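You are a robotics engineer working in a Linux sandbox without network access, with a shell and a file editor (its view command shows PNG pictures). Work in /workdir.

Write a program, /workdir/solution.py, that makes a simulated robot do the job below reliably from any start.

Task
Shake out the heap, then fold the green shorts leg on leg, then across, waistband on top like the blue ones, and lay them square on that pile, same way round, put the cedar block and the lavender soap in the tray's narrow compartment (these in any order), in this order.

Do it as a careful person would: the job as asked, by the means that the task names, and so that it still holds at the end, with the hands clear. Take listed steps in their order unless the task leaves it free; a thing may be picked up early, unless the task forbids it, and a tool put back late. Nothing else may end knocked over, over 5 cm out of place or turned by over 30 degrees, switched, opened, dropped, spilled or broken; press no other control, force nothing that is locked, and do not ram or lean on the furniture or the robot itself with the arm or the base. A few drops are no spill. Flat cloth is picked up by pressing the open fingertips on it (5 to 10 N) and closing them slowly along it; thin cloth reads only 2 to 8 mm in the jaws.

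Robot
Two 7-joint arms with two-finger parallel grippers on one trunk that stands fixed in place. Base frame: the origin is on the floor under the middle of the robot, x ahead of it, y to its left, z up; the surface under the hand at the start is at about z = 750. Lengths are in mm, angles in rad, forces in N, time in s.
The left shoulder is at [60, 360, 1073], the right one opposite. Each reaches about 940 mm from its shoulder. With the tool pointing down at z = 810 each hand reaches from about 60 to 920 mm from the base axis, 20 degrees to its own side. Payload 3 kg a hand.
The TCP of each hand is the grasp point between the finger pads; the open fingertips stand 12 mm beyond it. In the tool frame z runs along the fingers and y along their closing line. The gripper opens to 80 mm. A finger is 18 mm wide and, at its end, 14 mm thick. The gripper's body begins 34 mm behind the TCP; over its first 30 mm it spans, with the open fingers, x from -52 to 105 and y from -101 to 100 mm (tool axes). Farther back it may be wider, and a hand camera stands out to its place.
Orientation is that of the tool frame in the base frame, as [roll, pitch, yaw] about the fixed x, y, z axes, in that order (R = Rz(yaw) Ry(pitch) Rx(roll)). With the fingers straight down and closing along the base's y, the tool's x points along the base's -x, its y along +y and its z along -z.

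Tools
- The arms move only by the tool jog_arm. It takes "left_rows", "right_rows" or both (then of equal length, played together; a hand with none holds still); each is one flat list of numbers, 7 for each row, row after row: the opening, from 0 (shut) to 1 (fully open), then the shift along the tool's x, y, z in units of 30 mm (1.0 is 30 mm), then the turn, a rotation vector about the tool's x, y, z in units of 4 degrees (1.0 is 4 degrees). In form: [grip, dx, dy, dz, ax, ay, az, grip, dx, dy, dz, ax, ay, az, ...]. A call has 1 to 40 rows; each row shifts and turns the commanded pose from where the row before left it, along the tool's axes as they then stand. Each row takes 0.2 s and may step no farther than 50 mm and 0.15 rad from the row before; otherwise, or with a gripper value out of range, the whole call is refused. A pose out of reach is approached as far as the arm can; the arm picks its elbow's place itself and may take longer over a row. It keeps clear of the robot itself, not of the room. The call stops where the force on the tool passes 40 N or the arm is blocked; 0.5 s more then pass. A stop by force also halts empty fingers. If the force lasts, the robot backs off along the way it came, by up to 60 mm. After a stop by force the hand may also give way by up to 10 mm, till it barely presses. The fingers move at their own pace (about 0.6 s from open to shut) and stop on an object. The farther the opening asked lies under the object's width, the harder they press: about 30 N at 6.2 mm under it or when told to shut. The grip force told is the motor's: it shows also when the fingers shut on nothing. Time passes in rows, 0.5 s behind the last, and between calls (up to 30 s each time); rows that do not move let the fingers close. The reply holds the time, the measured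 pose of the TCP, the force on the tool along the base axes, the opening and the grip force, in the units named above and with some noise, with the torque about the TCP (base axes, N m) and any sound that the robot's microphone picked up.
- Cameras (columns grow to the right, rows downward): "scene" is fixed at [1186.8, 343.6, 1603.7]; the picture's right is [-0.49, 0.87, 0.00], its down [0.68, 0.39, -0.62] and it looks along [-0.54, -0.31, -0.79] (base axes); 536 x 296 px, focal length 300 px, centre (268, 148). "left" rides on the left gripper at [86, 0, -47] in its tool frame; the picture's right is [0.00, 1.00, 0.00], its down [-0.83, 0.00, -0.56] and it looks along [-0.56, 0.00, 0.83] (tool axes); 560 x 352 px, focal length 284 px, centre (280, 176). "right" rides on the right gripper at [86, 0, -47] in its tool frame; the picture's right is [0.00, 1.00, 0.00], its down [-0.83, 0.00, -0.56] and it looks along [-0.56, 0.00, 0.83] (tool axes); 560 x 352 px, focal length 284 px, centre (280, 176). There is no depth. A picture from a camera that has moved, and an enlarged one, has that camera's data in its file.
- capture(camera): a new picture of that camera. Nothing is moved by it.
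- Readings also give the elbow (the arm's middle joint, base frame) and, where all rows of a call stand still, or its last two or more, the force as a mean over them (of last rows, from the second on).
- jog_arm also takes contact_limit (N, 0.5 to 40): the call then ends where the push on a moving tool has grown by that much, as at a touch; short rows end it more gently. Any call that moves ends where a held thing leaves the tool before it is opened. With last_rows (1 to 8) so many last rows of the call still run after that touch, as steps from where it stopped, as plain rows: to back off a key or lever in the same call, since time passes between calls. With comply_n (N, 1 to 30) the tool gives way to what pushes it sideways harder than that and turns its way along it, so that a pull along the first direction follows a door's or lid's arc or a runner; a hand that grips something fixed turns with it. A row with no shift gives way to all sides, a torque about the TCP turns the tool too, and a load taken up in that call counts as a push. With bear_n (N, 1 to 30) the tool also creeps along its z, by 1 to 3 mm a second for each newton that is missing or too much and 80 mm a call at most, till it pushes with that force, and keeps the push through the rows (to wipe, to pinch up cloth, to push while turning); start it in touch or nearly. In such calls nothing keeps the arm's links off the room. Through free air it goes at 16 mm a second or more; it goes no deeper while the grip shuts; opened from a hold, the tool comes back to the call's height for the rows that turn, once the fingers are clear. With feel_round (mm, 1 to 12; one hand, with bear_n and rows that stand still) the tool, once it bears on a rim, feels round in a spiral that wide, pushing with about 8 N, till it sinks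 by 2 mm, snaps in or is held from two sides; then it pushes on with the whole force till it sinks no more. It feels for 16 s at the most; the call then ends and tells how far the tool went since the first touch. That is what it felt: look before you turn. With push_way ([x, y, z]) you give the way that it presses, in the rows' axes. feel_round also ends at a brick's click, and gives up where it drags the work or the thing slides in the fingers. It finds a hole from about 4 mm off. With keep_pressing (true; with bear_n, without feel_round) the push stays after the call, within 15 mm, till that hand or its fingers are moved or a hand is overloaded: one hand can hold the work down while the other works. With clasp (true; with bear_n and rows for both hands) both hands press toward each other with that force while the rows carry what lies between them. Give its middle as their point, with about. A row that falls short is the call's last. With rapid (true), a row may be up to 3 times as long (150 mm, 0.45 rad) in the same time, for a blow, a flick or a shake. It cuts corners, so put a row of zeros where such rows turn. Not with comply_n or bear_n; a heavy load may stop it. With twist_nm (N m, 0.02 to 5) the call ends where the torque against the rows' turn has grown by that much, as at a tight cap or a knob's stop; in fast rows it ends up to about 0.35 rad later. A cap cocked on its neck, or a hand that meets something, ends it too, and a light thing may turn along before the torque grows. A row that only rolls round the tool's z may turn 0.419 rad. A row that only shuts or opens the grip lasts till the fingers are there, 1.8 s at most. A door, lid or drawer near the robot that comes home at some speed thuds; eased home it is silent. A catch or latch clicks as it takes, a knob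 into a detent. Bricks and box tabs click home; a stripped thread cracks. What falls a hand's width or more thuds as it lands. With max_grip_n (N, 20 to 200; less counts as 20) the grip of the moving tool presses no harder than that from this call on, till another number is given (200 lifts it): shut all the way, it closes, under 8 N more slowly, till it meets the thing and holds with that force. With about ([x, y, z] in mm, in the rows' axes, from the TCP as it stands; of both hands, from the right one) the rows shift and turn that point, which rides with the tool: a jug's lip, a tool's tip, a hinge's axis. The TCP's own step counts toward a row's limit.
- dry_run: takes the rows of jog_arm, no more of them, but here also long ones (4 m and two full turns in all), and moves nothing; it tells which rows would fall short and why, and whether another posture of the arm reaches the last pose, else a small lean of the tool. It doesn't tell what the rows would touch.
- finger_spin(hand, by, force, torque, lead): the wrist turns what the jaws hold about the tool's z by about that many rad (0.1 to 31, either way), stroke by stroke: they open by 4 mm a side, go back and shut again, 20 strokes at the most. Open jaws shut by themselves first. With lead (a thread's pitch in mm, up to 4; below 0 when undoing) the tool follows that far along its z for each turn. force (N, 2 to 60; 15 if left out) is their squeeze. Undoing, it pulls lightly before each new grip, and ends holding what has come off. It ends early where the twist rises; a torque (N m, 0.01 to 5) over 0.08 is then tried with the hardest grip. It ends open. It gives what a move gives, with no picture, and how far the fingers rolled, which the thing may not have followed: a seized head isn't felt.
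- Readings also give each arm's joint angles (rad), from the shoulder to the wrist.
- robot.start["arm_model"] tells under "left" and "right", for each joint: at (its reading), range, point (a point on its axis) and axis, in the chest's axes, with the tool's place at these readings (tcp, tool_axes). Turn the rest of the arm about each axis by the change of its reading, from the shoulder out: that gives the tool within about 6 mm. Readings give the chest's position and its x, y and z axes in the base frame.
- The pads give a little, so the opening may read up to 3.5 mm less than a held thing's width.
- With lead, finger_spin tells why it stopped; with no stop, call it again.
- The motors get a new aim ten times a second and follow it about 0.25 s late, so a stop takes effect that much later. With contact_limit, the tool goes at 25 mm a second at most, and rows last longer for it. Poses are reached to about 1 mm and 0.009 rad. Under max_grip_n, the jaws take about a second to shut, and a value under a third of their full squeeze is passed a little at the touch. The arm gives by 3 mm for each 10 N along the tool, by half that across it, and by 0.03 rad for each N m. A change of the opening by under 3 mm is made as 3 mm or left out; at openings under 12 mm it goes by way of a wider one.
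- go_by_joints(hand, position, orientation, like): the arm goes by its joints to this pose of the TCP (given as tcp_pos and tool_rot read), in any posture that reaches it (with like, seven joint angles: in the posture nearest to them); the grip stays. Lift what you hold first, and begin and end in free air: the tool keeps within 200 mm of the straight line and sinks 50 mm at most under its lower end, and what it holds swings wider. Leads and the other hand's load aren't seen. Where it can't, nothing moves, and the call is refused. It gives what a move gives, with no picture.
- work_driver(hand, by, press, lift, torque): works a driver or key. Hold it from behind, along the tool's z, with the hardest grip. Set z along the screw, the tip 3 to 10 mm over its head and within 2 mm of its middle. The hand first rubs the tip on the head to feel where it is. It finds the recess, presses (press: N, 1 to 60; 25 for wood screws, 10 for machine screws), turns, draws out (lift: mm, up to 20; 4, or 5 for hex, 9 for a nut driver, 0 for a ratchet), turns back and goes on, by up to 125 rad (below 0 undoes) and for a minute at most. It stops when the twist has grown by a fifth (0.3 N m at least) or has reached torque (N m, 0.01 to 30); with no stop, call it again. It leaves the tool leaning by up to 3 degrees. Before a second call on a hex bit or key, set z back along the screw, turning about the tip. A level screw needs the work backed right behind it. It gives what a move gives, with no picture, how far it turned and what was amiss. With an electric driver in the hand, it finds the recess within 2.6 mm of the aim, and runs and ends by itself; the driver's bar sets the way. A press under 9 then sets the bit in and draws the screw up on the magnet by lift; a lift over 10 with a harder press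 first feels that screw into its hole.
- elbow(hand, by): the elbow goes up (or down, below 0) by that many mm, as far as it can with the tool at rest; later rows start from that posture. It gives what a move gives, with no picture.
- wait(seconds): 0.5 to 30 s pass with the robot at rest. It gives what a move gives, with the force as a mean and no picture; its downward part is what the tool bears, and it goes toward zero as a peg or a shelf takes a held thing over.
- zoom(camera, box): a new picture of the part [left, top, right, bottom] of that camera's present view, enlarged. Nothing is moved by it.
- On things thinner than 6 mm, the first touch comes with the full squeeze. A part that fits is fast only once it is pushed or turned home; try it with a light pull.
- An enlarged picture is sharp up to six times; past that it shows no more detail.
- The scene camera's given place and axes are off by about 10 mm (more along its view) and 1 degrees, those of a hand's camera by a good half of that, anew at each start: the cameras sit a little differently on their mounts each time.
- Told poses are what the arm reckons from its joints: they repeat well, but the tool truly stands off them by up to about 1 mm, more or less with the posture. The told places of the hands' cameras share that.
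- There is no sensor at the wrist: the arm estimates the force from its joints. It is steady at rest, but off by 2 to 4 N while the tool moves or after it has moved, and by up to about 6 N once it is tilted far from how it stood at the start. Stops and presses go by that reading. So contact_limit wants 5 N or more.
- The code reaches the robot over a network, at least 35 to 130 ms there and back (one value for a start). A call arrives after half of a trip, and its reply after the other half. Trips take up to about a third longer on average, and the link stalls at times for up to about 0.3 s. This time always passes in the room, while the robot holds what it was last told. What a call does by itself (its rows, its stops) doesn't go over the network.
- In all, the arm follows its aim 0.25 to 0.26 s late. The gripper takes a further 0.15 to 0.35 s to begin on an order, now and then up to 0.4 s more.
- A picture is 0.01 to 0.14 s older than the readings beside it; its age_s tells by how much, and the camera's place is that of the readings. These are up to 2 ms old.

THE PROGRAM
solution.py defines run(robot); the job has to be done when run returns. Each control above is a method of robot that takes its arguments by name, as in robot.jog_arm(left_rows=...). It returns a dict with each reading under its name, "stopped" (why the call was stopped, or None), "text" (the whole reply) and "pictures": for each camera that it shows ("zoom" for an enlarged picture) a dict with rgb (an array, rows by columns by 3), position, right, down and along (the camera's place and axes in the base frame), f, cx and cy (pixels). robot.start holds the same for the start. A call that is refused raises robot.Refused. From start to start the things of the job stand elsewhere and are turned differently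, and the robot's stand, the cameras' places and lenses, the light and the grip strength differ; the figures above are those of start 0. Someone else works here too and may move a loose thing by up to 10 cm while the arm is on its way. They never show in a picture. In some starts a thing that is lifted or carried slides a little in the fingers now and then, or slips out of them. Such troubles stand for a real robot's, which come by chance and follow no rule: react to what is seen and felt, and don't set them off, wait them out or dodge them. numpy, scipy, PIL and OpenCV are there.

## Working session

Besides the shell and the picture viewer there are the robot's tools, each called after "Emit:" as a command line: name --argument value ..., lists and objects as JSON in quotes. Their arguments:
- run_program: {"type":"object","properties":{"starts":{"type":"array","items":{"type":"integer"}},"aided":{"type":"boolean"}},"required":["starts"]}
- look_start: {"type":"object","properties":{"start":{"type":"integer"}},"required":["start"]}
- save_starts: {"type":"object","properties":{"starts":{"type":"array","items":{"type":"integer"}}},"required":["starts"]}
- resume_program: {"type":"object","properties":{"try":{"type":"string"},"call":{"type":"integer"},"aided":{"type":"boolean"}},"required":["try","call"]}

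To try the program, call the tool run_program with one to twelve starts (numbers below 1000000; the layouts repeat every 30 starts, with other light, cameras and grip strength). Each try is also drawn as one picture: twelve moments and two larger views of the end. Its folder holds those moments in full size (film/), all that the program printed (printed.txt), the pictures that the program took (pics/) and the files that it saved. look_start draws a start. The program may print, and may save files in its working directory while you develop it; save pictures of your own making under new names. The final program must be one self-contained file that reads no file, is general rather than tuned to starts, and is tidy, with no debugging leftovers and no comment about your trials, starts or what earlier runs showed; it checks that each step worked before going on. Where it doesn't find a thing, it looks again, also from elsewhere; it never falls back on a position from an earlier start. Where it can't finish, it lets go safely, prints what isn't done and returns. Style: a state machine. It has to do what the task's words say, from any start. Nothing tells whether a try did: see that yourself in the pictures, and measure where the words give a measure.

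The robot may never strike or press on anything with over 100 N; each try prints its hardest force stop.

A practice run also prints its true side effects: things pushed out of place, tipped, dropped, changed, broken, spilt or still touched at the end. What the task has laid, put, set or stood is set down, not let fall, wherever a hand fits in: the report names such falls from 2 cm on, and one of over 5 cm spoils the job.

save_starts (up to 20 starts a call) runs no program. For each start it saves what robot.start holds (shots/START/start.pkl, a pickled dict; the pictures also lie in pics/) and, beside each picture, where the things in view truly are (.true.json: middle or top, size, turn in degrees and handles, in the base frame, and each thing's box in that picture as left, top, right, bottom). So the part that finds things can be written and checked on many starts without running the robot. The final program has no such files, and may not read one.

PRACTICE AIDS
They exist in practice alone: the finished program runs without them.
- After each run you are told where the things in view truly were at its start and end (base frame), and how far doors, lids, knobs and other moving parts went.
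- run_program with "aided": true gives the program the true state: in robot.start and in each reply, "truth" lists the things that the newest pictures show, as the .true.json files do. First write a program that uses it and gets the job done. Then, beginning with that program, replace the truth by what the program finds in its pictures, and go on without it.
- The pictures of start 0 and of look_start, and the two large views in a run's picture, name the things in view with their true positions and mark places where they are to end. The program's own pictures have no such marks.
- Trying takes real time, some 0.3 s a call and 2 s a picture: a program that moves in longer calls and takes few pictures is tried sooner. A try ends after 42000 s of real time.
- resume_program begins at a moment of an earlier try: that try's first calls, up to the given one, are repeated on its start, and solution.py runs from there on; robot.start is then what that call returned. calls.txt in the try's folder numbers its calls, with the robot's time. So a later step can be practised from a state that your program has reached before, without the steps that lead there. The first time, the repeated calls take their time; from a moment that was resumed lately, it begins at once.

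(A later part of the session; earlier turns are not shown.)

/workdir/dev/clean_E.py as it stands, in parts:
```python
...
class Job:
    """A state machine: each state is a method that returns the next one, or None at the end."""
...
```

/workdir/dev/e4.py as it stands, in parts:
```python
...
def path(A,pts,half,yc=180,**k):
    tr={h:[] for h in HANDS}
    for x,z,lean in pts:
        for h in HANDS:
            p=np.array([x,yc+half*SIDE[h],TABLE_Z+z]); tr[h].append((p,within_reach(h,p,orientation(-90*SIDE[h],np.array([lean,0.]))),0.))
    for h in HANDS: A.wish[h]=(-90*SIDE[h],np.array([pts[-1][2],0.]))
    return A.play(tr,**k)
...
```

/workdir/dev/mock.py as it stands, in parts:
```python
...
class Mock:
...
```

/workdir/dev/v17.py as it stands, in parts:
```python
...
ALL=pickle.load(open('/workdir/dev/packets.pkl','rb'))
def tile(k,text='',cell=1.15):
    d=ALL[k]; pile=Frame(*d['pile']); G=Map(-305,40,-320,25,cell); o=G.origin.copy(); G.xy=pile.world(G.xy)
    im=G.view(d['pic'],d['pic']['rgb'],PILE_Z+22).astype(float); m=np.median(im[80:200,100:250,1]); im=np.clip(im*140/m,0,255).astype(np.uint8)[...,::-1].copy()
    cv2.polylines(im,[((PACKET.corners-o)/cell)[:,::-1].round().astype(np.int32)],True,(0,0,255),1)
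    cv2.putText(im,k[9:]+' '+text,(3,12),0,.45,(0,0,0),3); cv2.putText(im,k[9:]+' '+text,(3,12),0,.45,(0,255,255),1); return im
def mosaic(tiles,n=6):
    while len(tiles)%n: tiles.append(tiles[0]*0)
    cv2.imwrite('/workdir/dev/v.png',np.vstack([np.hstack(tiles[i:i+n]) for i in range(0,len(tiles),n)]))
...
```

```bash
cd /workdir && ls; D=$(ls -d */040* | head -1); echo $D; for d in $(ls -d */038* */040*); do echo "$d $(wc -l < $d/calls.txt) $(stat -c %y $d/pics/$(ls $d/pics | head -1) | cut -c9-16) $(stat -c %y $d/calls.txt | cut -c9-16)"; done; df -h . | tail -1; python3 -m pyflakes solution.py 2>&1 | head
```

```text
__pycache__
dev
pics
runs
shots
solution.py
start0
runs/040_start240
runs/038_start211 681 01 00:00 01 00:00
runs/038_start213 443 01 00:00 01 00:00
runs/038_start214 1012 01 00:00 01 00:00
runs/038_start215 280 01 00:00 01 00:00
runs/038_start216 283 01 00:00 01 00:00
runs/038_start217 449 01 00:00 01 00:00
runs/038_start218 755 01 00:00 01 00:00
runs/038_start220 490 01 00:00 01 00:00
runs/038_start221 694 01 00:00 01 00:00
runs/038_start226 206 01 00:00 01 00:00
runs/038_start231 822 01 00:00 01 00:00
runs/038_start236 152 01 00:00 01 00:00
runs/040_start240 576 01 00:00 01 00:00
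runs/040_start242 130 01 00:00 01 00:00
runs/040_start249 164 01 00:00 01 00:00
runs/040_start252 732 01 00:00 01 00:00
runs/040_start253 364 01 00:00 01 00:00
runs/040_start255 530 01 00:00 01 00:00
runs/040_start257 241 01 00:00 01 00:00
runs/040_start259 291 01 00:00 01 00:00
runs/040_start260 179 01 00:00 01 00:00
runs/040_start262 196 01 00:00 01 00:00
runs/040_start263 744 01 00:00 01 00:00
runs/040_start267 381 01 00:00 01 00:00
/dev/vda        252G  4.8G   77G   6% /
python3.13: No module named pyflakes
```

```bash
cd /workdir && tail -n 12 dev/mock.py; ls dev/*m.py; timeout 500 python3 dev/e12m.py 2>&1 | tail -n 15; cmp solution.py dev/clean_E.py && echo same
```

```text
        s.n+=1; p=s.cam(camera); H,W=p['rgb'].shape[:2]; k=min(W/(box[2]-box[0]),H/(box[3]-box[1]))
        p['cx']=W/2+(p['cx']-(box[0]+box[2])/2)*k; p['cy']=H/2+(p['cy']-(box[1]+box[3])/2)*k; p['f']*=k
        r=s.reply(); r['pictures']={'zoom':s.draw(p)}; return r
def load_solution():
    os.makedirs('/tmp/mock',exist_ok=True); os.chdir('/tmp/mock')
    sp=importlib.util.spec_from_file_location('solution','/workdir/solution.py'); m=importlib.util.module_from_spec(sp); sp.loader.exec_module(m); return m
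if __name__=='__main__':
    m=load_solution()
    for st in sys.argv[1:]:
        r=Mock(int(st))
        if hasattr(m,'mock_setup'): m.mock_setup(r)
        m.run(r); print('clock',r.clock,'calls',r.n)
dev/e10m.py
dev/e12m.py
dev/e8m.py
dev/troom.py
same
```

```bash
cd /workdir && cat dev/e12m.py | head -40; grep -l "mock_setup" dev/*.py
```

```text
JOB=[]
def mock_setup(r):
    r.start['pictures']={'scene':r.start['pictures']['scene']}
    def poly():
        j=JOB[0]; t=j.arms.tag; n=j.visits['look']
        if j.tray is None: return None
        f=Frame([j.near+480,j.tray.corners()[:,1].max()+320],0)
        if t in('take_tail','change_hold'): return [[480,-20],[560,60],[600,330],[480,330],[430,80]],755
        if t=='shake_out': x,y=r.cmd['left'][0][:2]; return [[x-50,y],[x+50,y],[x+50,y],[x-50,y]],np.array([1460,1460,840,840])
        if t=='check_legs' or j.lays[-1]=='legs' and t=='look': return Frame([j.near+55,j.left-90],90).world(LEG_ON_LEG.corners),755
        if t in('check_pile',): return j.pile.world(PACKET.corners+(40*(j.visits['check_pile']==1),0)),800
        if t.endswith(('block','blocks')): return None
        l=j.lays[-1]
        if l=='heap': return [[480,0],[680,30],[700,200],[520,230],[450,120]],755
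        if l=='ends': return f.world([[0,250],[-30,0],[0,-250],[-330,-100],[-300,200]]),755
        if l=='hems': return Frame(f.world([-420,0]),180).world(STRADDLED.corners),755
        if l=='waist': return f.world(FLAT.corners),755
    r.poly=poly
    r.shut=lambda:JOB[0].carry.width if JOB[0].arms.tag.endswith('_block') else 4.
    jog=r.jog_arm
    def jog2(**k):
        out=jog(**k); j=JOB[0]
        if j.arms.tag=='put_block' and 'contact_limit' in k:
            for t in r.truth:
                if t['name']==j.loose[0]: t['centre']=list(r.cmd['right'][0]); t['yaw']=90.*(j.carry.width<50); t['foot_top_z']=[756,779]
        return out
    r.jog_arm=jog2
def run(robot):
    job=Job(robot); JOB[:]=[job]; job.run()
dev/e10m.py
dev/e11.py
dev/e12m.py
dev/e3.py
dev/e4.py
dev/e6.py
dev/e8m.py
dev/e9.py
dev/mock.py
```

```bash
cd /workdir && cat > /tmp/mk_mock.py <<'E'
import sys; sys.path.insert(0,'/workdir/dev')
import mock
g={}
exec(open('/workdir/solution.py').read(),g)
exec('''
_step=Job.step
def step(self,state):
    self.arms.tag=state.__name__; TR.append(state.__name__); return _step(self,state)
Job.step=step; TR=[]
''',g)
exec(open('/workdir/dev/e12m.py').read(),g)
r=mock.Mock(1); g['mock_setup'](r); g['run'](r); print(' '.join(g['TR'])); print(r.n)
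E
timeout 500 python3 /tmp/mk_mock.py 2>&1 | grep -v -e NEAR -e WRIST | tail -n 8 | cut -c1-1500; cmp solution.py dev/clean_E.py && echo same
```

```text
The job is done.
survey look lift_heap shake_out change_hold shake_out change_hold shake_out change_hold shake_out change_hold shake_out change_hold shake_out change_hold shake_out take_tail spread look take_corners spread look take_corners spread look fold_legs look check_legs fold_across lay_on_pile smooth check_pile fetch let_go look lift_heap shake_out change_hold shake_out change_hold shake_out change_hold shake_out change_hold shake_out change_hold shake_out change_hold shake_out take_tail spread look take_corners spread look take_corners spread look fold_legs look check_legs fold_across lay_on_pile smooth check_pile seek_block take_block put_block take_block seek_block take_block put_block take_block seek_block check_blocks finish
341
same
```

Emit:
run_program --starts '[271,274,278,281,284,288,291,293,295,298]' --aided false

```text
start 271: the program ran to its end; ended at 255 s after 118 calls; force stops 0; side effects: none; picture: runs/041_start271/film.png
truly, at the start (base frame, mm): green shorts middle [576.0, 117.0, 781.0], its own corners (two of the hem, then the upper outer ends) [[530.0, 158.0, 751.0], [550.0, 50.0, 751.0], [561.0, 39.0, 783.0], [470.0, 115.0, 752.0]], the middle of its top edge [610.0, 37.0, 807.0], 22% lying open; cedar block middle [778.0, -206.0, 761.0], turned -113.0 degrees; tray's narrow compartment top [556.0, -186.0, 756.0], turned -90.0 degrees; lavender soap middle [781.0, -307.0, 762.0], turned -97.0 degrees; folded blue shorts middle [555.0, -400.0, 780.0], turned -90.0 degrees; pine linen tray middle [555.0, -355.0, 762.0], turned -90.0 degrees;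 folded blue shorts middle [539.0, -412.0, 764.0], turned -91.0 degrees
truly, at the end (base frame, mm): green shorts middle [529.0, -376.0, 800.0], its own corners (two of the hem, then the upper outer ends) [[570.0, -519.0, 794.0], [603.0, -514.0, 811.0], [668.0, -435.0, 791.0], [679.0, -435.0, 813.0]], the middle of its top edge [679.0, -266.0, 811.0], 28% lying open; cedar block middle [510.0, -184.0, 767.0], turned -90.0 degrees; tray's narrow compartment top [556.0, -186.0, 756.0], turned -90.0 degrees; lavender soap middle [629.0, -178.0, 768.0], turned -1.0 degrees; folded blue shorts middle [555.0, -400.0, 780.0], turned -90.0 degrees; folded blue shorts middle [539.0, -412.0, 764.0], turned -91.0 degrees; pine linen tray middle [555.0, -355.0, 762.0], turned -90.0 degrees
The job is done.

start 274: the program ran to its end; ended at 298 s after 132 calls; force stops 0; side effects: none; picture: runs/041_start274/film.png
truly, at the start (base frame, mm): green shorts middle [576.0, 117.0, 781.0], its own corners (two of the hem, then the upper outer ends) [[530.0, 158.0, 751.0], [550.0, 50.0, 751.0], [561.0, 39.0, 783.0], [470.0, 115.0, 752.0]], the middle of its top edge [610.0, 37.0, 807.0], 22% lying open; cedar block middle [753.0, -202.0, 761.0], turned -86.0 degrees; tray's narrow compartment top [528.0, -178.0, 756.0], turned -88.0 degrees; lavender soap middle [777.0, -324.0, 762.0], turned -96.0 degrees; folded blue shorts middle [537.0, -391.0, 780.0], turned -87.0 degrees; pine linen tray middle [534.0, -347.0, 762.0], turned -88.0 degrees; folded blue shorts middle [522.0, -402.0, 764.0], turned -89.0 degrees
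truly, at the end (base frame, mm): green shorts middle [522.0, -362.0, 800.0], its own corners (two of the hem, then the upper outer ends) [[566.0, -492.0, 791.0], [603.0, -489.0, 805.0], [685.0, -406.0, 797.0], [665.0, -425.0, 799.0]], the middle of its top edge [673.0, -256.0, 813.0], 29% lying open; cedar block middle [485.0, -176.0, 767.0], turned -178.0 degrees; tray's narrow compartment top [528.0, -178.0, 756.0], turned -88.0 degrees; lavender soap middle [605.0, -163.0, 768.0], turned 1.0 degrees; folded blue shorts middle [537.0, -391.0, 780.0], turned -87.0 degrees; folded blue shorts middle [521.0, -402.0, 764.0], turned -89.0 degrees; pine linen tray middle [534.0, -347.0, 762.0], turned -88.0 degrees
The job is done.

start 278: the program ran to its end; ended at 876 s after 386 calls; force stops 1, the hardest at 40 N; side effects: none; picture: runs/041_start278/film.png
truly, at the start (base frame, mm): green shorts middle [584.0, 103.0, 781.0], its own corners (two of the hem, then the upper outer ends) [[630.0, 62.0, 751.0], [610.0, 169.0, 751.0], [600.0, 181.0, 783.0], [690.0, 105.0, 752.0]], the middle of its top edge [550.0, 183.0, 807.0], 22% lying open; cedar block middle [771.0, -129.0, 761.0], turned -80.0 degrees; tray's narrow compartment top [533.0, -198.0, 756.0], turned -88.0 degrees; lavender soap middle [764.0, -270.0, 762.0], turned -82.0 degrees; pine linen tray middle [540.0, -367.0, 762.0], turned -88.0 degrees; folded blue shorts middle [543.0, -411.0, 780.0], turned -87.0 degrees; folded blue shorts middle [527.0, -421.0, 764.0], turned -89.0 degrees
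truly, at the end (base frame, mm): green shorts middle [520.0, -377.0, 798.0], its own corners (two of the hem, then the upper outer ends) [[618.0, -513.0, 802.0], [561.0, -530.0, 795.0], [670.0, -416.0, 816.0], [662.0, -439.0, 796.0]], the middle of its top edge [662.0, -261.0, 791.0], 29% lying open; cedar block middle [490.0, -197.0, 767.0], turned -87.0 degrees; tray's narrow compartment top [533.0, -198.0, 756.0], turned -88.0 degrees; lavender soap middle [610.0, -185.0, 768.0], turned 2.0 degrees; folded blue shorts middle [542.0, -411.0, 780.0], turned -87.0 degrees; folded blue shorts middle [527.0, -421.0, 764.0], turned -89.0 degrees; pine linen tray middle [540.0, -367.0, 762.0], turned -88.0 degrees
The job is done.

start 281: the program ran to its end; ended at 239 s after 118 calls; force stops 0; side effects: none; picture: runs/041_start281/film.png
truly, at the start (base frame, mm): green shorts middle [574.0, 115.0, 781.0], its own corners (two of the hem, then the upper outer ends) [[527.0, 129.0, 751.0], [537.0, 7.0, 751.0], [646.0, -6.0, 755.0], [672.0, 154.0, 752.0]], the middle of its top edge [599.0, 44.0, 751.0], 19% lying open; cedar block middle [788.0, -157.0, 761.0], turned -112.0 degrees; tray's narrow compartment top [538.0, -193.0, 756.0], turned -89.0 degrees; lavender soap middle [795.0, -305.0, 762.0], turned -84.0 degrees; folded blue shorts middle [543.0, -406.0, 780.0], turned -88.0 degrees; pine linen tray middle [541.0, -362.0, 762.0], turned -89.0 degrees; folded blue shorts middle [527.0, -417.0, 764.0], turned -90.0 degrees
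truly, at the end (base frame, mm): green shorts middle [524.0, -387.0, 800.0], its own corners (two of the hem, then the upper outer ends) [[527.0, -545.0, 789.0], [567.0, -532.0, 789.0], [686.0, -423.0, 786.0], [676.0, -437.0, 807.0]], the middle of its top edge [674.0, -272.0, 818.0], 29% lying open; cedar block middle [494.0, -184.0, 767.0], turned -179.0 degrees; tray's narrow compartment top [538.0, -193.0, 756.0], turned -89.0 degrees; lavender soap middle [613.0, -191.0, 768.0], turned -88.0 degrees; folded blue shorts middle [543.0, -406.0, 780.0], turned -88.0 degrees; folded blue shorts middle [527.0, -417.0, 764.0], turned -90.0 degrees; pine linen tray middle [541.0, -362.0, 762.0], turned -89.0 degrees
The job is done.

start 284: the program ran to its end; ended at 522 s after 223 calls; force stops 0; side effects: none; picture: runs/041_start284/film.png
truly, at the start (base frame, mm): green shorts middle [576.0, 117.0, 781.0], its own corners (two of the hem, then the upper outer ends) [[530.0, 158.0, 751.0], [550.0, 50.0, 751.0], [561.0, 39.0, 783.0], [470.0, 115.0, 752.0]], the middle of its top edge [610.0, 37.0, 807.0], 22% lying open; cedar block middle [786.0, -152.0, 761.0], turned -102.0 degrees; tray's narrow compartment top [540.0, -220.0, 756.0], turned -89.0 degrees; lavender soap middle [782.0, -263.0, 762.0], turned -94.0 degrees; folded blue shorts middle [545.0, -434.0, 780.0], turned -88.0 degrees; pine linen tray middle [543.0, -389.0, 762.0], turned -89.0 degrees; folded blue shorts middle [529.0, -444.0, 764.0], turned -90.0 degrees
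truly, at the end (base frame, mm): green shorts middle [521.0, -413.0, 801.0], its own corners (two of the hem, then the upper outer ends) [[549.0, -559.0, 789.0], [583.0, -531.0, 790.0], [651.0, -446.0, 790.0], [667.0, -476.0, 797.0]], the middle of its top edge [665.0, -302.0, 815.0], 29% lying open; cedar block middle [494.0, -212.0, 767.0], turned 1.0 degrees; tray's narrow compartment top [540.0, -220.0, 756.0], turned -89.0 degrees; lavender soap middle [616.0, -208.0, 768.0], turned 1.0 degrees; folded blue shorts middle [545.0, -434.0, 780.0], turned -88.0 degrees; folded blue shorts middle [529.0, -444.0, 764.0], turned -90.0 degrees; pine linen tray middle [543.0, -389.0, 762.0], turned -89.0 degrees
The job is done.

start 288: the program ran to its end; ended at 369 s after 169 calls; force stops 0; side effects: none; picture: runs/041_start288/film.png
truly, at the start (base frame, mm): green shorts middle [574.0, 115.0, 781.0], its own corners (two of the hem, then the upper outer ends) [[527.0, 130.0, 751.0], [537.0, 7.0, 751.0], [646.0, -6.0, 755.0], [672.0, 154.0, 752.0]], the middle of its top edge [599.0, 45.0, 751.0], 19% lying open; cedar block middle [776.0, -199.0, 761.0], turned -95.0 degrees; tray's narrow compartment top [547.0, -181.0, 756.0], turned -93.0 degrees; lavender soap middle [778.0, -317.0, 762.0], turned -93.0 degrees; folded blue shorts middle [537.0, -394.0, 780.0], turned -92.0 degrees; pine linen tray middle [538.0, -349.0, 762.0], turned -93.0 degrees; folded blue shorts middle [520.0, -403.0, 764.0], turned -94.0 degrees
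truly, at the end (base frame, mm): green shorts middle [518.0, -371.0, 798.0], its own corners (two of the hem, then the upper outer ends) [[537.0, -517.0, 789.0], [586.0, -520.0, 797.0], [671.0, -419.0, 789.0], [658.0, -443.0, 799.0]], the middle of its top edge [671.0, -279.0, 819.0], 30% lying open; cedar block middle [500.0, -175.0, 767.0], turned 87.0 degrees; tray's narrow compartment top [546.0, -181.0, 756.0], turned -93.0 degrees; lavender soap middle [622.0, -170.0, 768.0], turned 176.0 degrees; folded blue shorts middle [537.0, -394.0, 780.0], turned -92.0 degrees; folded blue shorts middle [520.0, -403.0, 764.0], turned -94.0 degrees; pine linen tray middle [538.0, -349.0, 762.0], turned -93.0 degrees
The job is done.

start 291: the program ran to its end; ended at 731 s after 323 calls; force stops 1, the hardest at 40 N; side effects: none; picture: runs/041_start291/film.png
truly, at the start (base frame, mm): green shorts middle [586.0, 105.0, 781.0], its own corners (two of the hem, then the upper outer ends) [[633.0, 90.0, 751.0], [623.0, 212.0, 751.0], [514.0, 225.0, 755.0], [488.0, 66.0, 752.0]], the middle of its top edge [561.0, 175.0, 751.0], 19% lying open; cedar block middle [784.0, -185.0, 761.0], turned -66.0 degrees; tray's narrow compartment top [534.0, -202.0, 756.0], turned -89.0 degrees; lavender soap middle [778.0, -294.0, 762.0], turned -91.0 degrees; folded blue shorts middle [538.0, -416.0, 780.0], turned -89.0 degrees; pine linen tray middle [536.0, -371.0, 762.0], turned -89.0 degrees; folded blue shorts middle [522.0, -427.0, 764.0], turned -90.0 degrees
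truly, at the end (base frame, mm): green shorts middle [525.0, -396.0, 798.0], its own corners (two of the hem, then the upper outer ends) [[578.0, -533.0, 790.0], [597.0, -546.0, 800.0], [687.0, -421.0, 780.0], [666.0, -467.0, 798.0]], the middle of its top edge [669.0, -302.0, 808.0], 30% lying open; cedar block middle [490.0, -206.0, 767.0], turned -90.0 degrees; tray's narrow compartment top [534.0, -202.0, 756.0], turned -89.0 degrees; lavender soap middle [610.0, -193.0, 768.0], turned 0.0 degrees; folded blue shorts middle [538.0, -416.0, 780.0], turned -89.0 degrees; folded blue shorts middle [522.0, -427.0, 764.0], turned -90.0 degrees; pine linen tray middle [536.0, -371.0, 762.0], turned -89.0 degrees
The job is done.

start 293: the program ran to its end; ended at 356 s after 156 calls; force stops 0; side effects: none; picture: runs/041_start293/film.png
truly, at the start (base frame, mm): green shorts middle [626.0, 67.0, 781.0], its own corners (two of the hem, then the upper outer ends) [[580.0, 108.0, 751.0], [600.0, 0.0, 751.0], [611.0, -11.0, 783.0], [520.0, 65.0, 752.0]], the middle of its top edge [660.0, -13.0, 807.0], 22% lying open; cedar block middle [845.0, -204.0, 761.0], turned -75.0 degrees; tray's narrow compartment top [587.0, -238.0, 756.0], turned -91.0 degrees; lavender soap middle [836.0, -369.0, 762.0], turned -101.0 degrees; folded blue shorts middle [586.0, -452.0, 780.0], turned -90.0 degrees; pine linen tray middle [585.0, -407.0, 762.0], turned -91.0 degrees; folded blue shorts middle [569.0, -464.0, 764.0], turned -91.0 degrees
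truly, at the end (base frame, mm): green shorts middle [567.0, -417.0, 799.0], its own corners (two of the hem, then the upper outer ends) [[647.0, -559.0, 790.0], [604.0, -562.0, 803.0], [721.0, -473.0, 805.0], [719.0, -453.0, 794.0]], the middle of its top edge [710.0, -299.0, 812.0], 29% lying open; cedar block middle [544.0, -235.0, 767.0], turned -90.0 degrees; tray's narrow compartment top [587.0, -238.0, 756.0], turned -91.0 degrees; lavender soap middle [663.0, -241.0, 768.0], turned 89.0 degrees; folded blue shorts middle [586.0, -452.0, 780.0], turned -90.0 degrees; pine linen tray middle [585.0, -407.0, 762.0], turned -91.0 degrees; folded blue shorts middle [569.0, -464.0, 764.0], turned -91.0 degrees
The job is done.

start 295: the program ran to its end; ended at 538 s after 234 calls; force stops 0; side effects: none; picture: runs/041_start295/film.png
truly, at the start (base frame, mm): green shorts middle [586.0, 105.0, 781.0], its own corners (two of the hem, then the upper outer ends) [[633.0, 90.0, 751.0], [623.0, 212.0, 751.0], [514.0, 225.0, 755.0], [488.0, 66.0, 752.0]], the middle of its top edge [561.0, 175.0, 751.0], 19% lying open; cedar block middle [770.0, -147.0, 761.0], turned -107.0 degrees; tray's narrow compartment top [550.0, -181.0, 756.0], turned -90.0 degrees; lavender soap middle [766.0, -262.0, 762.0], turned -97.0 degrees; folded blue shorts middle [551.0, -395.0, 780.0], turned -89.0 degrees; pine linen tray middle [550.0, -350.0, 762.0], turned -90.0 degrees; folded blue shorts middle [535.0, -407.0, 764.0], turned -91.0 degrees
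truly, at the end (base frame, mm): green shorts middle [534.0, -369.0, 799.0], its own corners (two of the hem, then the upper outer ends) [[612.0, -510.0, 804.0], [572.0, -507.0, 790.0], [674.0, -437.0, 811.0], [690.0, -414.0, 797.0]], the middle of its top edge [685.0, -259.0, 805.0], 28% lying open; cedar block middle [505.0, -179.0, 767.0], turned -90.0 degrees; tray's narrow compartment top [550.0, -181.0, 756.0], turned -90.0 degrees; lavender soap middle [624.0, -173.0, 768.0], turned 0.0 degrees; folded blue shorts middle [551.0, -395.0, 780.0], turned -89.0 degrees; folded blue shorts middle [535.0, -407.0, 764.0], turned -91.0 degrees; pine linen tray middle [550.0, -350.0, 762.0], turned -90.0 degrees
The job is done.

start 298: the program ran to its end; ended at 857 s after 375 calls; force stops 0; side effects: none; picture: runs/041_start298/film.png
truly, at the start (base frame, mm): green shorts middle [586.0, 105.0, 781.0], its own corners (two of the hem, then the upper outer ends) [[633.0, 90.0, 751.0], [623.0, 212.0, 751.0], [514.0, 225.0, 755.0], [488.0, 66.0, 752.0]], the middle of its top edge [561.0, 175.0, 751.0], 19% lying open; cedar block middle [740.0, -138.0, 761.0], turned -93.0 degrees; tray's narrow compartment top [530.0, -176.0, 756.0], turned -90.0 degrees; lavender soap middle [774.0, -282.0, 762.0], turned -85.0 degrees; folded blue shorts middle [530.0, -390.0, 780.0], turned -90.0 degrees; pine linen tray middle [529.0, -345.0, 762.0], turned -90.0 degrees; folded blue shorts middle [513.0, -402.0, 764.0], turned -91.0 degrees
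truly, at the end (base frame, mm): green shorts middle [512.0, -377.0, 799.0], its own corners (two of the hem, then the upper outer ends) [[592.0, -527.0, 818.0], [563.0, -530.0, 795.0], [652.0, -436.0, 810.0], [652.0, -437.0, 792.0]], the middle of its top edge [676.0, -278.0, 792.0], 29% lying open; cedar block middle [484.0, -164.0, 767.0], turned 180.0 degrees; tray's narrow compartment top [530.0, -176.0, 756.0], turned -90.0 degrees; lavender soap middle [604.0, -177.0, 768.0], turned 90.0 degrees; folded blue shorts middle [530.0, -390.0, 780.0], turned -90.0 degrees; folded blue shorts middle [513.0, -402.0, 764.0], turned -91.0 degrees; pine linen tray middle [529.0, -345.0, 762.0], turned -90.0 degrees
The job is done.
```

```bash
cd /workdir && cat dev/v16.py dev/v17.py dev/v18.py; python3 dev/v16.py 041 && python3 dev/v18.py | grep -v -e '^037' -e '^038' -e '^040' | tail -n 25
```

```text
# all packets of the given batches, rectified into the pile's frame; cached in dev/packets.pkl
import sys,pickle; ARGS=sys.argv[1:]; sys.argv=['','none']
exec(open('/workdir/dev/v11.py').read().split('tiles=[]')[0])
exec(open('/workdir/dev/clean_C.py').read())
try: ALL=pickle.load(open('/workdir/dev/packets.pkl','rb'))
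except Exception: ALL={}
for run in sorted(sum([glob.glob(f'/workdir/runs/{t}_start*') for t in ARGS],[])):
    cache=f'/tmp/mount_{os.path.basename(run)}.npy'
    first=[f for f in sorted(glob.glob(run+'/pics/*.png'),key=lambda f:int(os.path.basename(f).split('_')[0])) if 'scene' not in f][:8]; first.sort()
    if not os.path.exists(cache):
        m=mount_errors([(f.split('_')[-1][:-4],load(f)) for f in first]); np.save(cache,np.array([m['left'],m['right']]))
    M=np.load(cache); near,left=find_table(remounted(load(first[6]),M[0]))
    fs=[f for f in sorted(glob.glob(run+'/pics/*_right.png'),key=lambda f:int(os.path.basename(f).split('_')[0])) if np.linalg.norm(np.array(json.load(open(f[:-4]+'.json'))['position'])-[470,-340,1200])<25]
    pile=None
    for f in fs:
        p=remounted(load(f),M[1]); tray=find_tray(p,near); pl=tray and find_pile(p,tray)
        if pl: pile,T,bp=pl,tray,p
        elif pile is not None:
            ALL[os.path.basename(run)+'_'+os.path.basename(f).split('_')[0]]=dict(pic=p,blue=bp,pile=(pile.origin,pile.yaw),tray=(T.origin,T.yaw),near=near,left=left,M=M,f=f)
pickle.dump(ALL,open('/workdir/dev/packets.pkl','wb')); print(len(ALL))
import sys,pickle; ARGS=sys.argv[1:]; sys.argv=['','none']
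exec(open('/workdir/dev/v11.py').read().split('tiles=[]')[0])
exec(open('/workdir/dev/clean_C.py').read())
ALL=pickle.load(open('/workdir/dev/packets.pkl','rb'))
def tile(k,text='',cell=1.15):
    d=ALL[k]; pile=Frame(*d['pile']); G=Map(-305,40,-320,25,cell); o=G.origin.copy(); G.xy=pile.world(G.xy)
    im=G.view(d['pic'],d['pic']['rgb'],PILE_Z+22).astype(float); m=np.median(im[80:200,100:250,1]); im=np.clip(im*140/m,0,255).astype(np.uint8)[...,::-1].copy()
    cv2.polylines(im,[((PACKET.corners-o)/cell)[:,::-1].round().astype(np.int32)],True,(0,0,255),1)
    cv2.putText(im,k[9:]+' '+text,(3,12),0,.45,(0,0,0),3); cv2.putText(im,k[9:]+' '+text,(3,12),0,.45,(0,255,255),1); return im
def mosaic(tiles,n=6):
    while len(tiles)%n: tiles.append(tiles[0]*0)
    cv2.imwrite('/workdir/dev/v.png',np.vstack([np.hstack(tiles[i:i+n]) for i in range(0,len(tiles),n)]))
if __name__=='__main__' and ARGS:
    ks=list(ALL)[int(ARGS[0]):int(ARGS[1])]; mosaic([tile(k) for k in ks])
import sys; sys.argv=['']
exec(open('/workdir/dev/v17.py').read())
R={}
for k,d in ALL.items():
    pile=Frame(*d['pile']); x,y=d['tray'][0]; c=find_cloth(d['pic'],Map(x-260,x+260,y-320,y+320,1.5),20000,PILE_Z+22)
    l=pile.local(c.outline); g,fr=c.fit(PACKET); mid=pile.local(fr.world(PACKET.middle))-PACKET.middle
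    fold=np.median(l[(l[:,0]<-200)&(abs(l[:,1]+135)<100),0])+268; waist=np.median(l[(l[:,0]>-60)&(abs(l[:,1]+96)<65),0])
    h=l[(l[:,1]<-230)&(l[:,1]>-255)&(l[:,0]>-150),0]; hem=np.median(h)+72 if len(h) else -60
    side=np.median(l[(l[:,1]>-60)&(abs(l[:,0]+134)<100),1]); seam=np.median(l[(l[:,1]<-230)&(abs(l[:,0]+180)<60),1])+280
    G=Map(-235,-65,-190,-35,2); G.xy=pile.world(G.xy); L=G.view(d['pic'],colours(d['pic'])[...,2].copy(),PILE_Z+24); pr=ndimage.gaussian_filter1d(L.mean(1),3); t=np.arange(len(pr)); pr-=np.polyval(np.polyfit(t,pr,1),t)
    R[k]=dict(l=l,gap=g,yaw=wrap(fr.yaw-pile.yaw),mid=mid,area=c.area/PACKET.area,own=c.overhang(PACKET.hull,fr),ownn=c.overhang(PACKET.corners,fr),hull=c.overhang(PACKET.hull,pile),notch=c.overhang(PACKET.corners,pile),fold=fold,waist=waist,hem=hem,side=side,seam=seam,ridge=np.ptp(pr))
    r=R[k]; print(k[9:],f"pile {pile.origin.round()} {pile.yaw:4.1f} | mid {mid[0]:3.0f} {mid[1]:3.0f} yaw {r['yaw']:4.1f} | fold {fold:3.0f} waist {waist:3.0f} hem {hem:3.0f} side {side:3.0f} seam {seam:3.0f} tot {waist+hem-2*fold:3.0f} | own {r['own']:2.0f} ownn {r['ownn']:2.0f} hull {r['hull']:2.0f} notch {r['notch']:2.0f} area {r['area']:.2f} ridge {r['ridge']:.2f}")
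pickle.dump(R,open('/workdir/dev/packets_R.pkl','wb'))
100
257_254 pile [ 666. -268.]  0.0 | mid  -2   4 yaw  1.8 | fold  -2 waist  -2 hem -15 side   2 seam   4 tot -12 | own 11 ownn 11 hull 10 notch 10 area 0.98 ridge 0.12
259_306 pile [ 672. -240.] -2.4 | mid  -3  -8 yaw -0.2 | fold  -2 waist  -9 hem   0 side -12 seam  -5 tot  -4 | own  4 ownn  5 hull  7 notch  7 area 0.97 ridge 0.10
260_185 pile [ 663. -278.] -0.7 | mid -11   0 yaw -0.2 | fold -10 waist -15 hem  -2 side  -9 seam   7 tot   2 | own  3 ownn 14 hull 12 notch 12 area 0.93 ridge 0.12
262_180 pile [ 686. -245.] -1.1 | mid  -1   3 yaw  1.0 | fold  -0 waist  -2 hem   3 side  -4 seam  15 tot   1 | own  8 ownn  8 hull  7 notch  7 area 0.95 ridge 0.32
263_219 pile [ 718. -298.] -1.0 | mid  -3  -8 yaw -0.9 | fold  -1 waist  -5 hem  38 side  -6 seam  -6 tot  34 | own  7 ownn 43 hull 12 notch 38 area 1.01 ridge 0.07
263_322 pile [ 718. -298.] -0.7 | mid   3  -5 yaw -0.8 | fold   5 waist  -0 hem  18 side -10 seam   4 tot   8 | own  7 ownn 27 hull 12 notch 29 area 0.96 ridge 0.07
263_448 pile [ 718. -299.] -0.7 | mid  -2   2 yaw  0.5 | fold  -0 waist  -9 hem  26 side  -1 seam   6 tot  18 | own  5 ownn 28 hull  5 notch 27 area 0.97 ridge 0.05
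263_614 pile [ 717. -298.] -0.7 | mid   6  11 yaw -0.0 | fold   5 waist   6 hem -24 side   2 seam  28 tot -28 | own 11 ownn 11 hull 17 notch 17 area 0.92 ridge 0.04
263_781 pile [ 717. -298.] -0.7 | mid  -0  -0 yaw  0.2 | fold   1 waist  -4 hem   6 side  -3 seam   2 tot  -0 | own  9 ownn 11 hull  8 notch 11 area 0.96 ridge 0.08
267_129 pile [ 668. -247.] -2.5 | mid  -8  -0 yaw -1.3 | fold  -1 waist -20 hem  -9 side  -4 seam   9 tot -27 | own  5 ownn  7 hull  5 notch 10 area 0.89 ridge 0.11
267_310 pile [ 667. -247.] -2.7 | mid  -1   7 yaw  2.7 | fold  -1 waist  -4 hem  17 side  -1 seam  16 tot  14 | own  8 ownn 12 hull 10 notch 17 area 0.95 ridge 0.04
267_403 pile [ 667. -247.] -2.6 | mid  -5   2 yaw -0.4 | fold  -5 waist  -7 hem -18 side  -4 seam  10 tot -14 | own 10 ownn 11 hull  9 notch  9 area 0.95 ridge 0.02
271_115 pile [ 686. -247.] -0.4 | mid  -8  -4 yaw -1.0 | fold  -5 waist -15 hem  -9 side -10 seam   0 tot -15 | own  3 ownn  6 hull 13 notch 13 area 0.94 ridge 0.24
274_130 pile [ 665. -230.]  1.8 | mid   3  -0 yaw -0.9 | fold   3 waist   5 hem  11 side  -4 seam  10 tot  10 | own  7 ownn 10 hull 12 notch 12 area 0.98 ridge 0.10
278_396 pile [ 669. -250.]  1.8 | mid  -4   5 yaw  1.2 | fold  -4 waist  -7 hem  11 side   1 seam  11 tot  13 | own  5 ownn 17 hull  8 notch 15 area 0.97 ridge 0.05
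281_114 pile [ 671. -249.]  1.0 | mid   3  -4 yaw -0.1 | fold   4 waist   1 hem -33 side  -4 seam  -2 tot -42 | own  8 ownn  8 hull 12 notch 12 area 0.96 ridge 0.53
284_131 pile [ 674. -275.]  1.3 | mid  -2   3 yaw  1.5 | fold  -2 waist  -7 hem  15 side  -2 seam  11 tot  12 | own  3 ownn 15 hull  5 notch 16 area 0.96 ridge 0.25
284_234 pile [ 674. -275.]  1.1 | mid  -8  -6 yaw -0.1 | fold  -7 waist -11 hem   1 side  -6 seam  -4 tot   4 | own  6 ownn  9 hull 13 notch 13 area 0.98 ridge 0.18
288_163 pile [ 674. -246.] -3.2 | mid  -3  -5 yaw -0.8 | fold  -2 waist  -7 hem   6 side  -8 seam  -1 tot   2 | own  5 ownn 12 hull  6 notch  8 area 0.97 ridge 0.06
291_118 pile [ 668. -260.]  0.7 | mid  -2  -6 yaw  0.0 | fold  -2 waist  -9 hem  23 side -13 seam   5 tot  19 | own  6 ownn 29 hull  6 notch 26 area 0.97 ridge 0.09
291_340 pile [ 668. -260.]  0.7 | mid   4  -6 yaw -0.2 | fold   2 waist   4 hem   4 side  -7 seam  -2 tot   4 | own  6 ownn  8 hull 10 notch 15 area 1.00 ridge 0.14
293_160 pile [ 715. -296.] -0.7 | mid  -1   7 yaw  2.3 | fold   1 waist -11 hem   4 side   3 seam  13 tot  -8 | own  6 ownn  6 hull  6 notch  7 area 0.96 ridge 0.10
295_245 pile [ 680. -239.]  0.0 | mid   3  -3 yaw -0.4 | fold   3 waist  -1 hem   4 side -10 seam   6 tot  -3 | own  5 ownn  9 hull  8 notch 11 area 0.94 ridge 0.11
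298_170 pile [ 659. -237.] -0.5 | mid   0  -3 yaw -2.0 | fold   5 waist  -5 hem  -7 side -11 seam   9 tot -23 | own  1 ownn 10 hull  5 notch  6 area 0.90 ridge 0.20
298_397 pile [ 659. -238.]  0.0 | mid   3  -9 yaw -2.9 | fold   4 waist   3 hem  -2 side -19 seam   2 tot  -7 | own  6 ownn 12 hull 14 notch 14 area 0.94 ridge 0.03
```

```bash
cd /workdir && python3 - <<'E'
import sys; sys.argv=['']
exec(open('dev/v17.py').read())
last={}
for k in ALL:
    if k.startswith('041'): last[k[:12]]=k
mosaic([tile(k,cell=0.75) for k in last.values()],4)
T=[]
for r in sorted(glob.glob('runs/041_*')):
    im=cv2.imread(r+'/film.png')[615:945,700:1160].copy(); cv2.putText(im,r[-3:],(3,20),0,.7,(0,255,255),2); T.append(im)
while len(T)%4: T.append(T[0]*0)
cv2.imwrite('dev/w.png',np.vstack([np.hstack(T[i:i+4]) for i in range(0,len(T),4)]))
E
```

```text
(no output)
```

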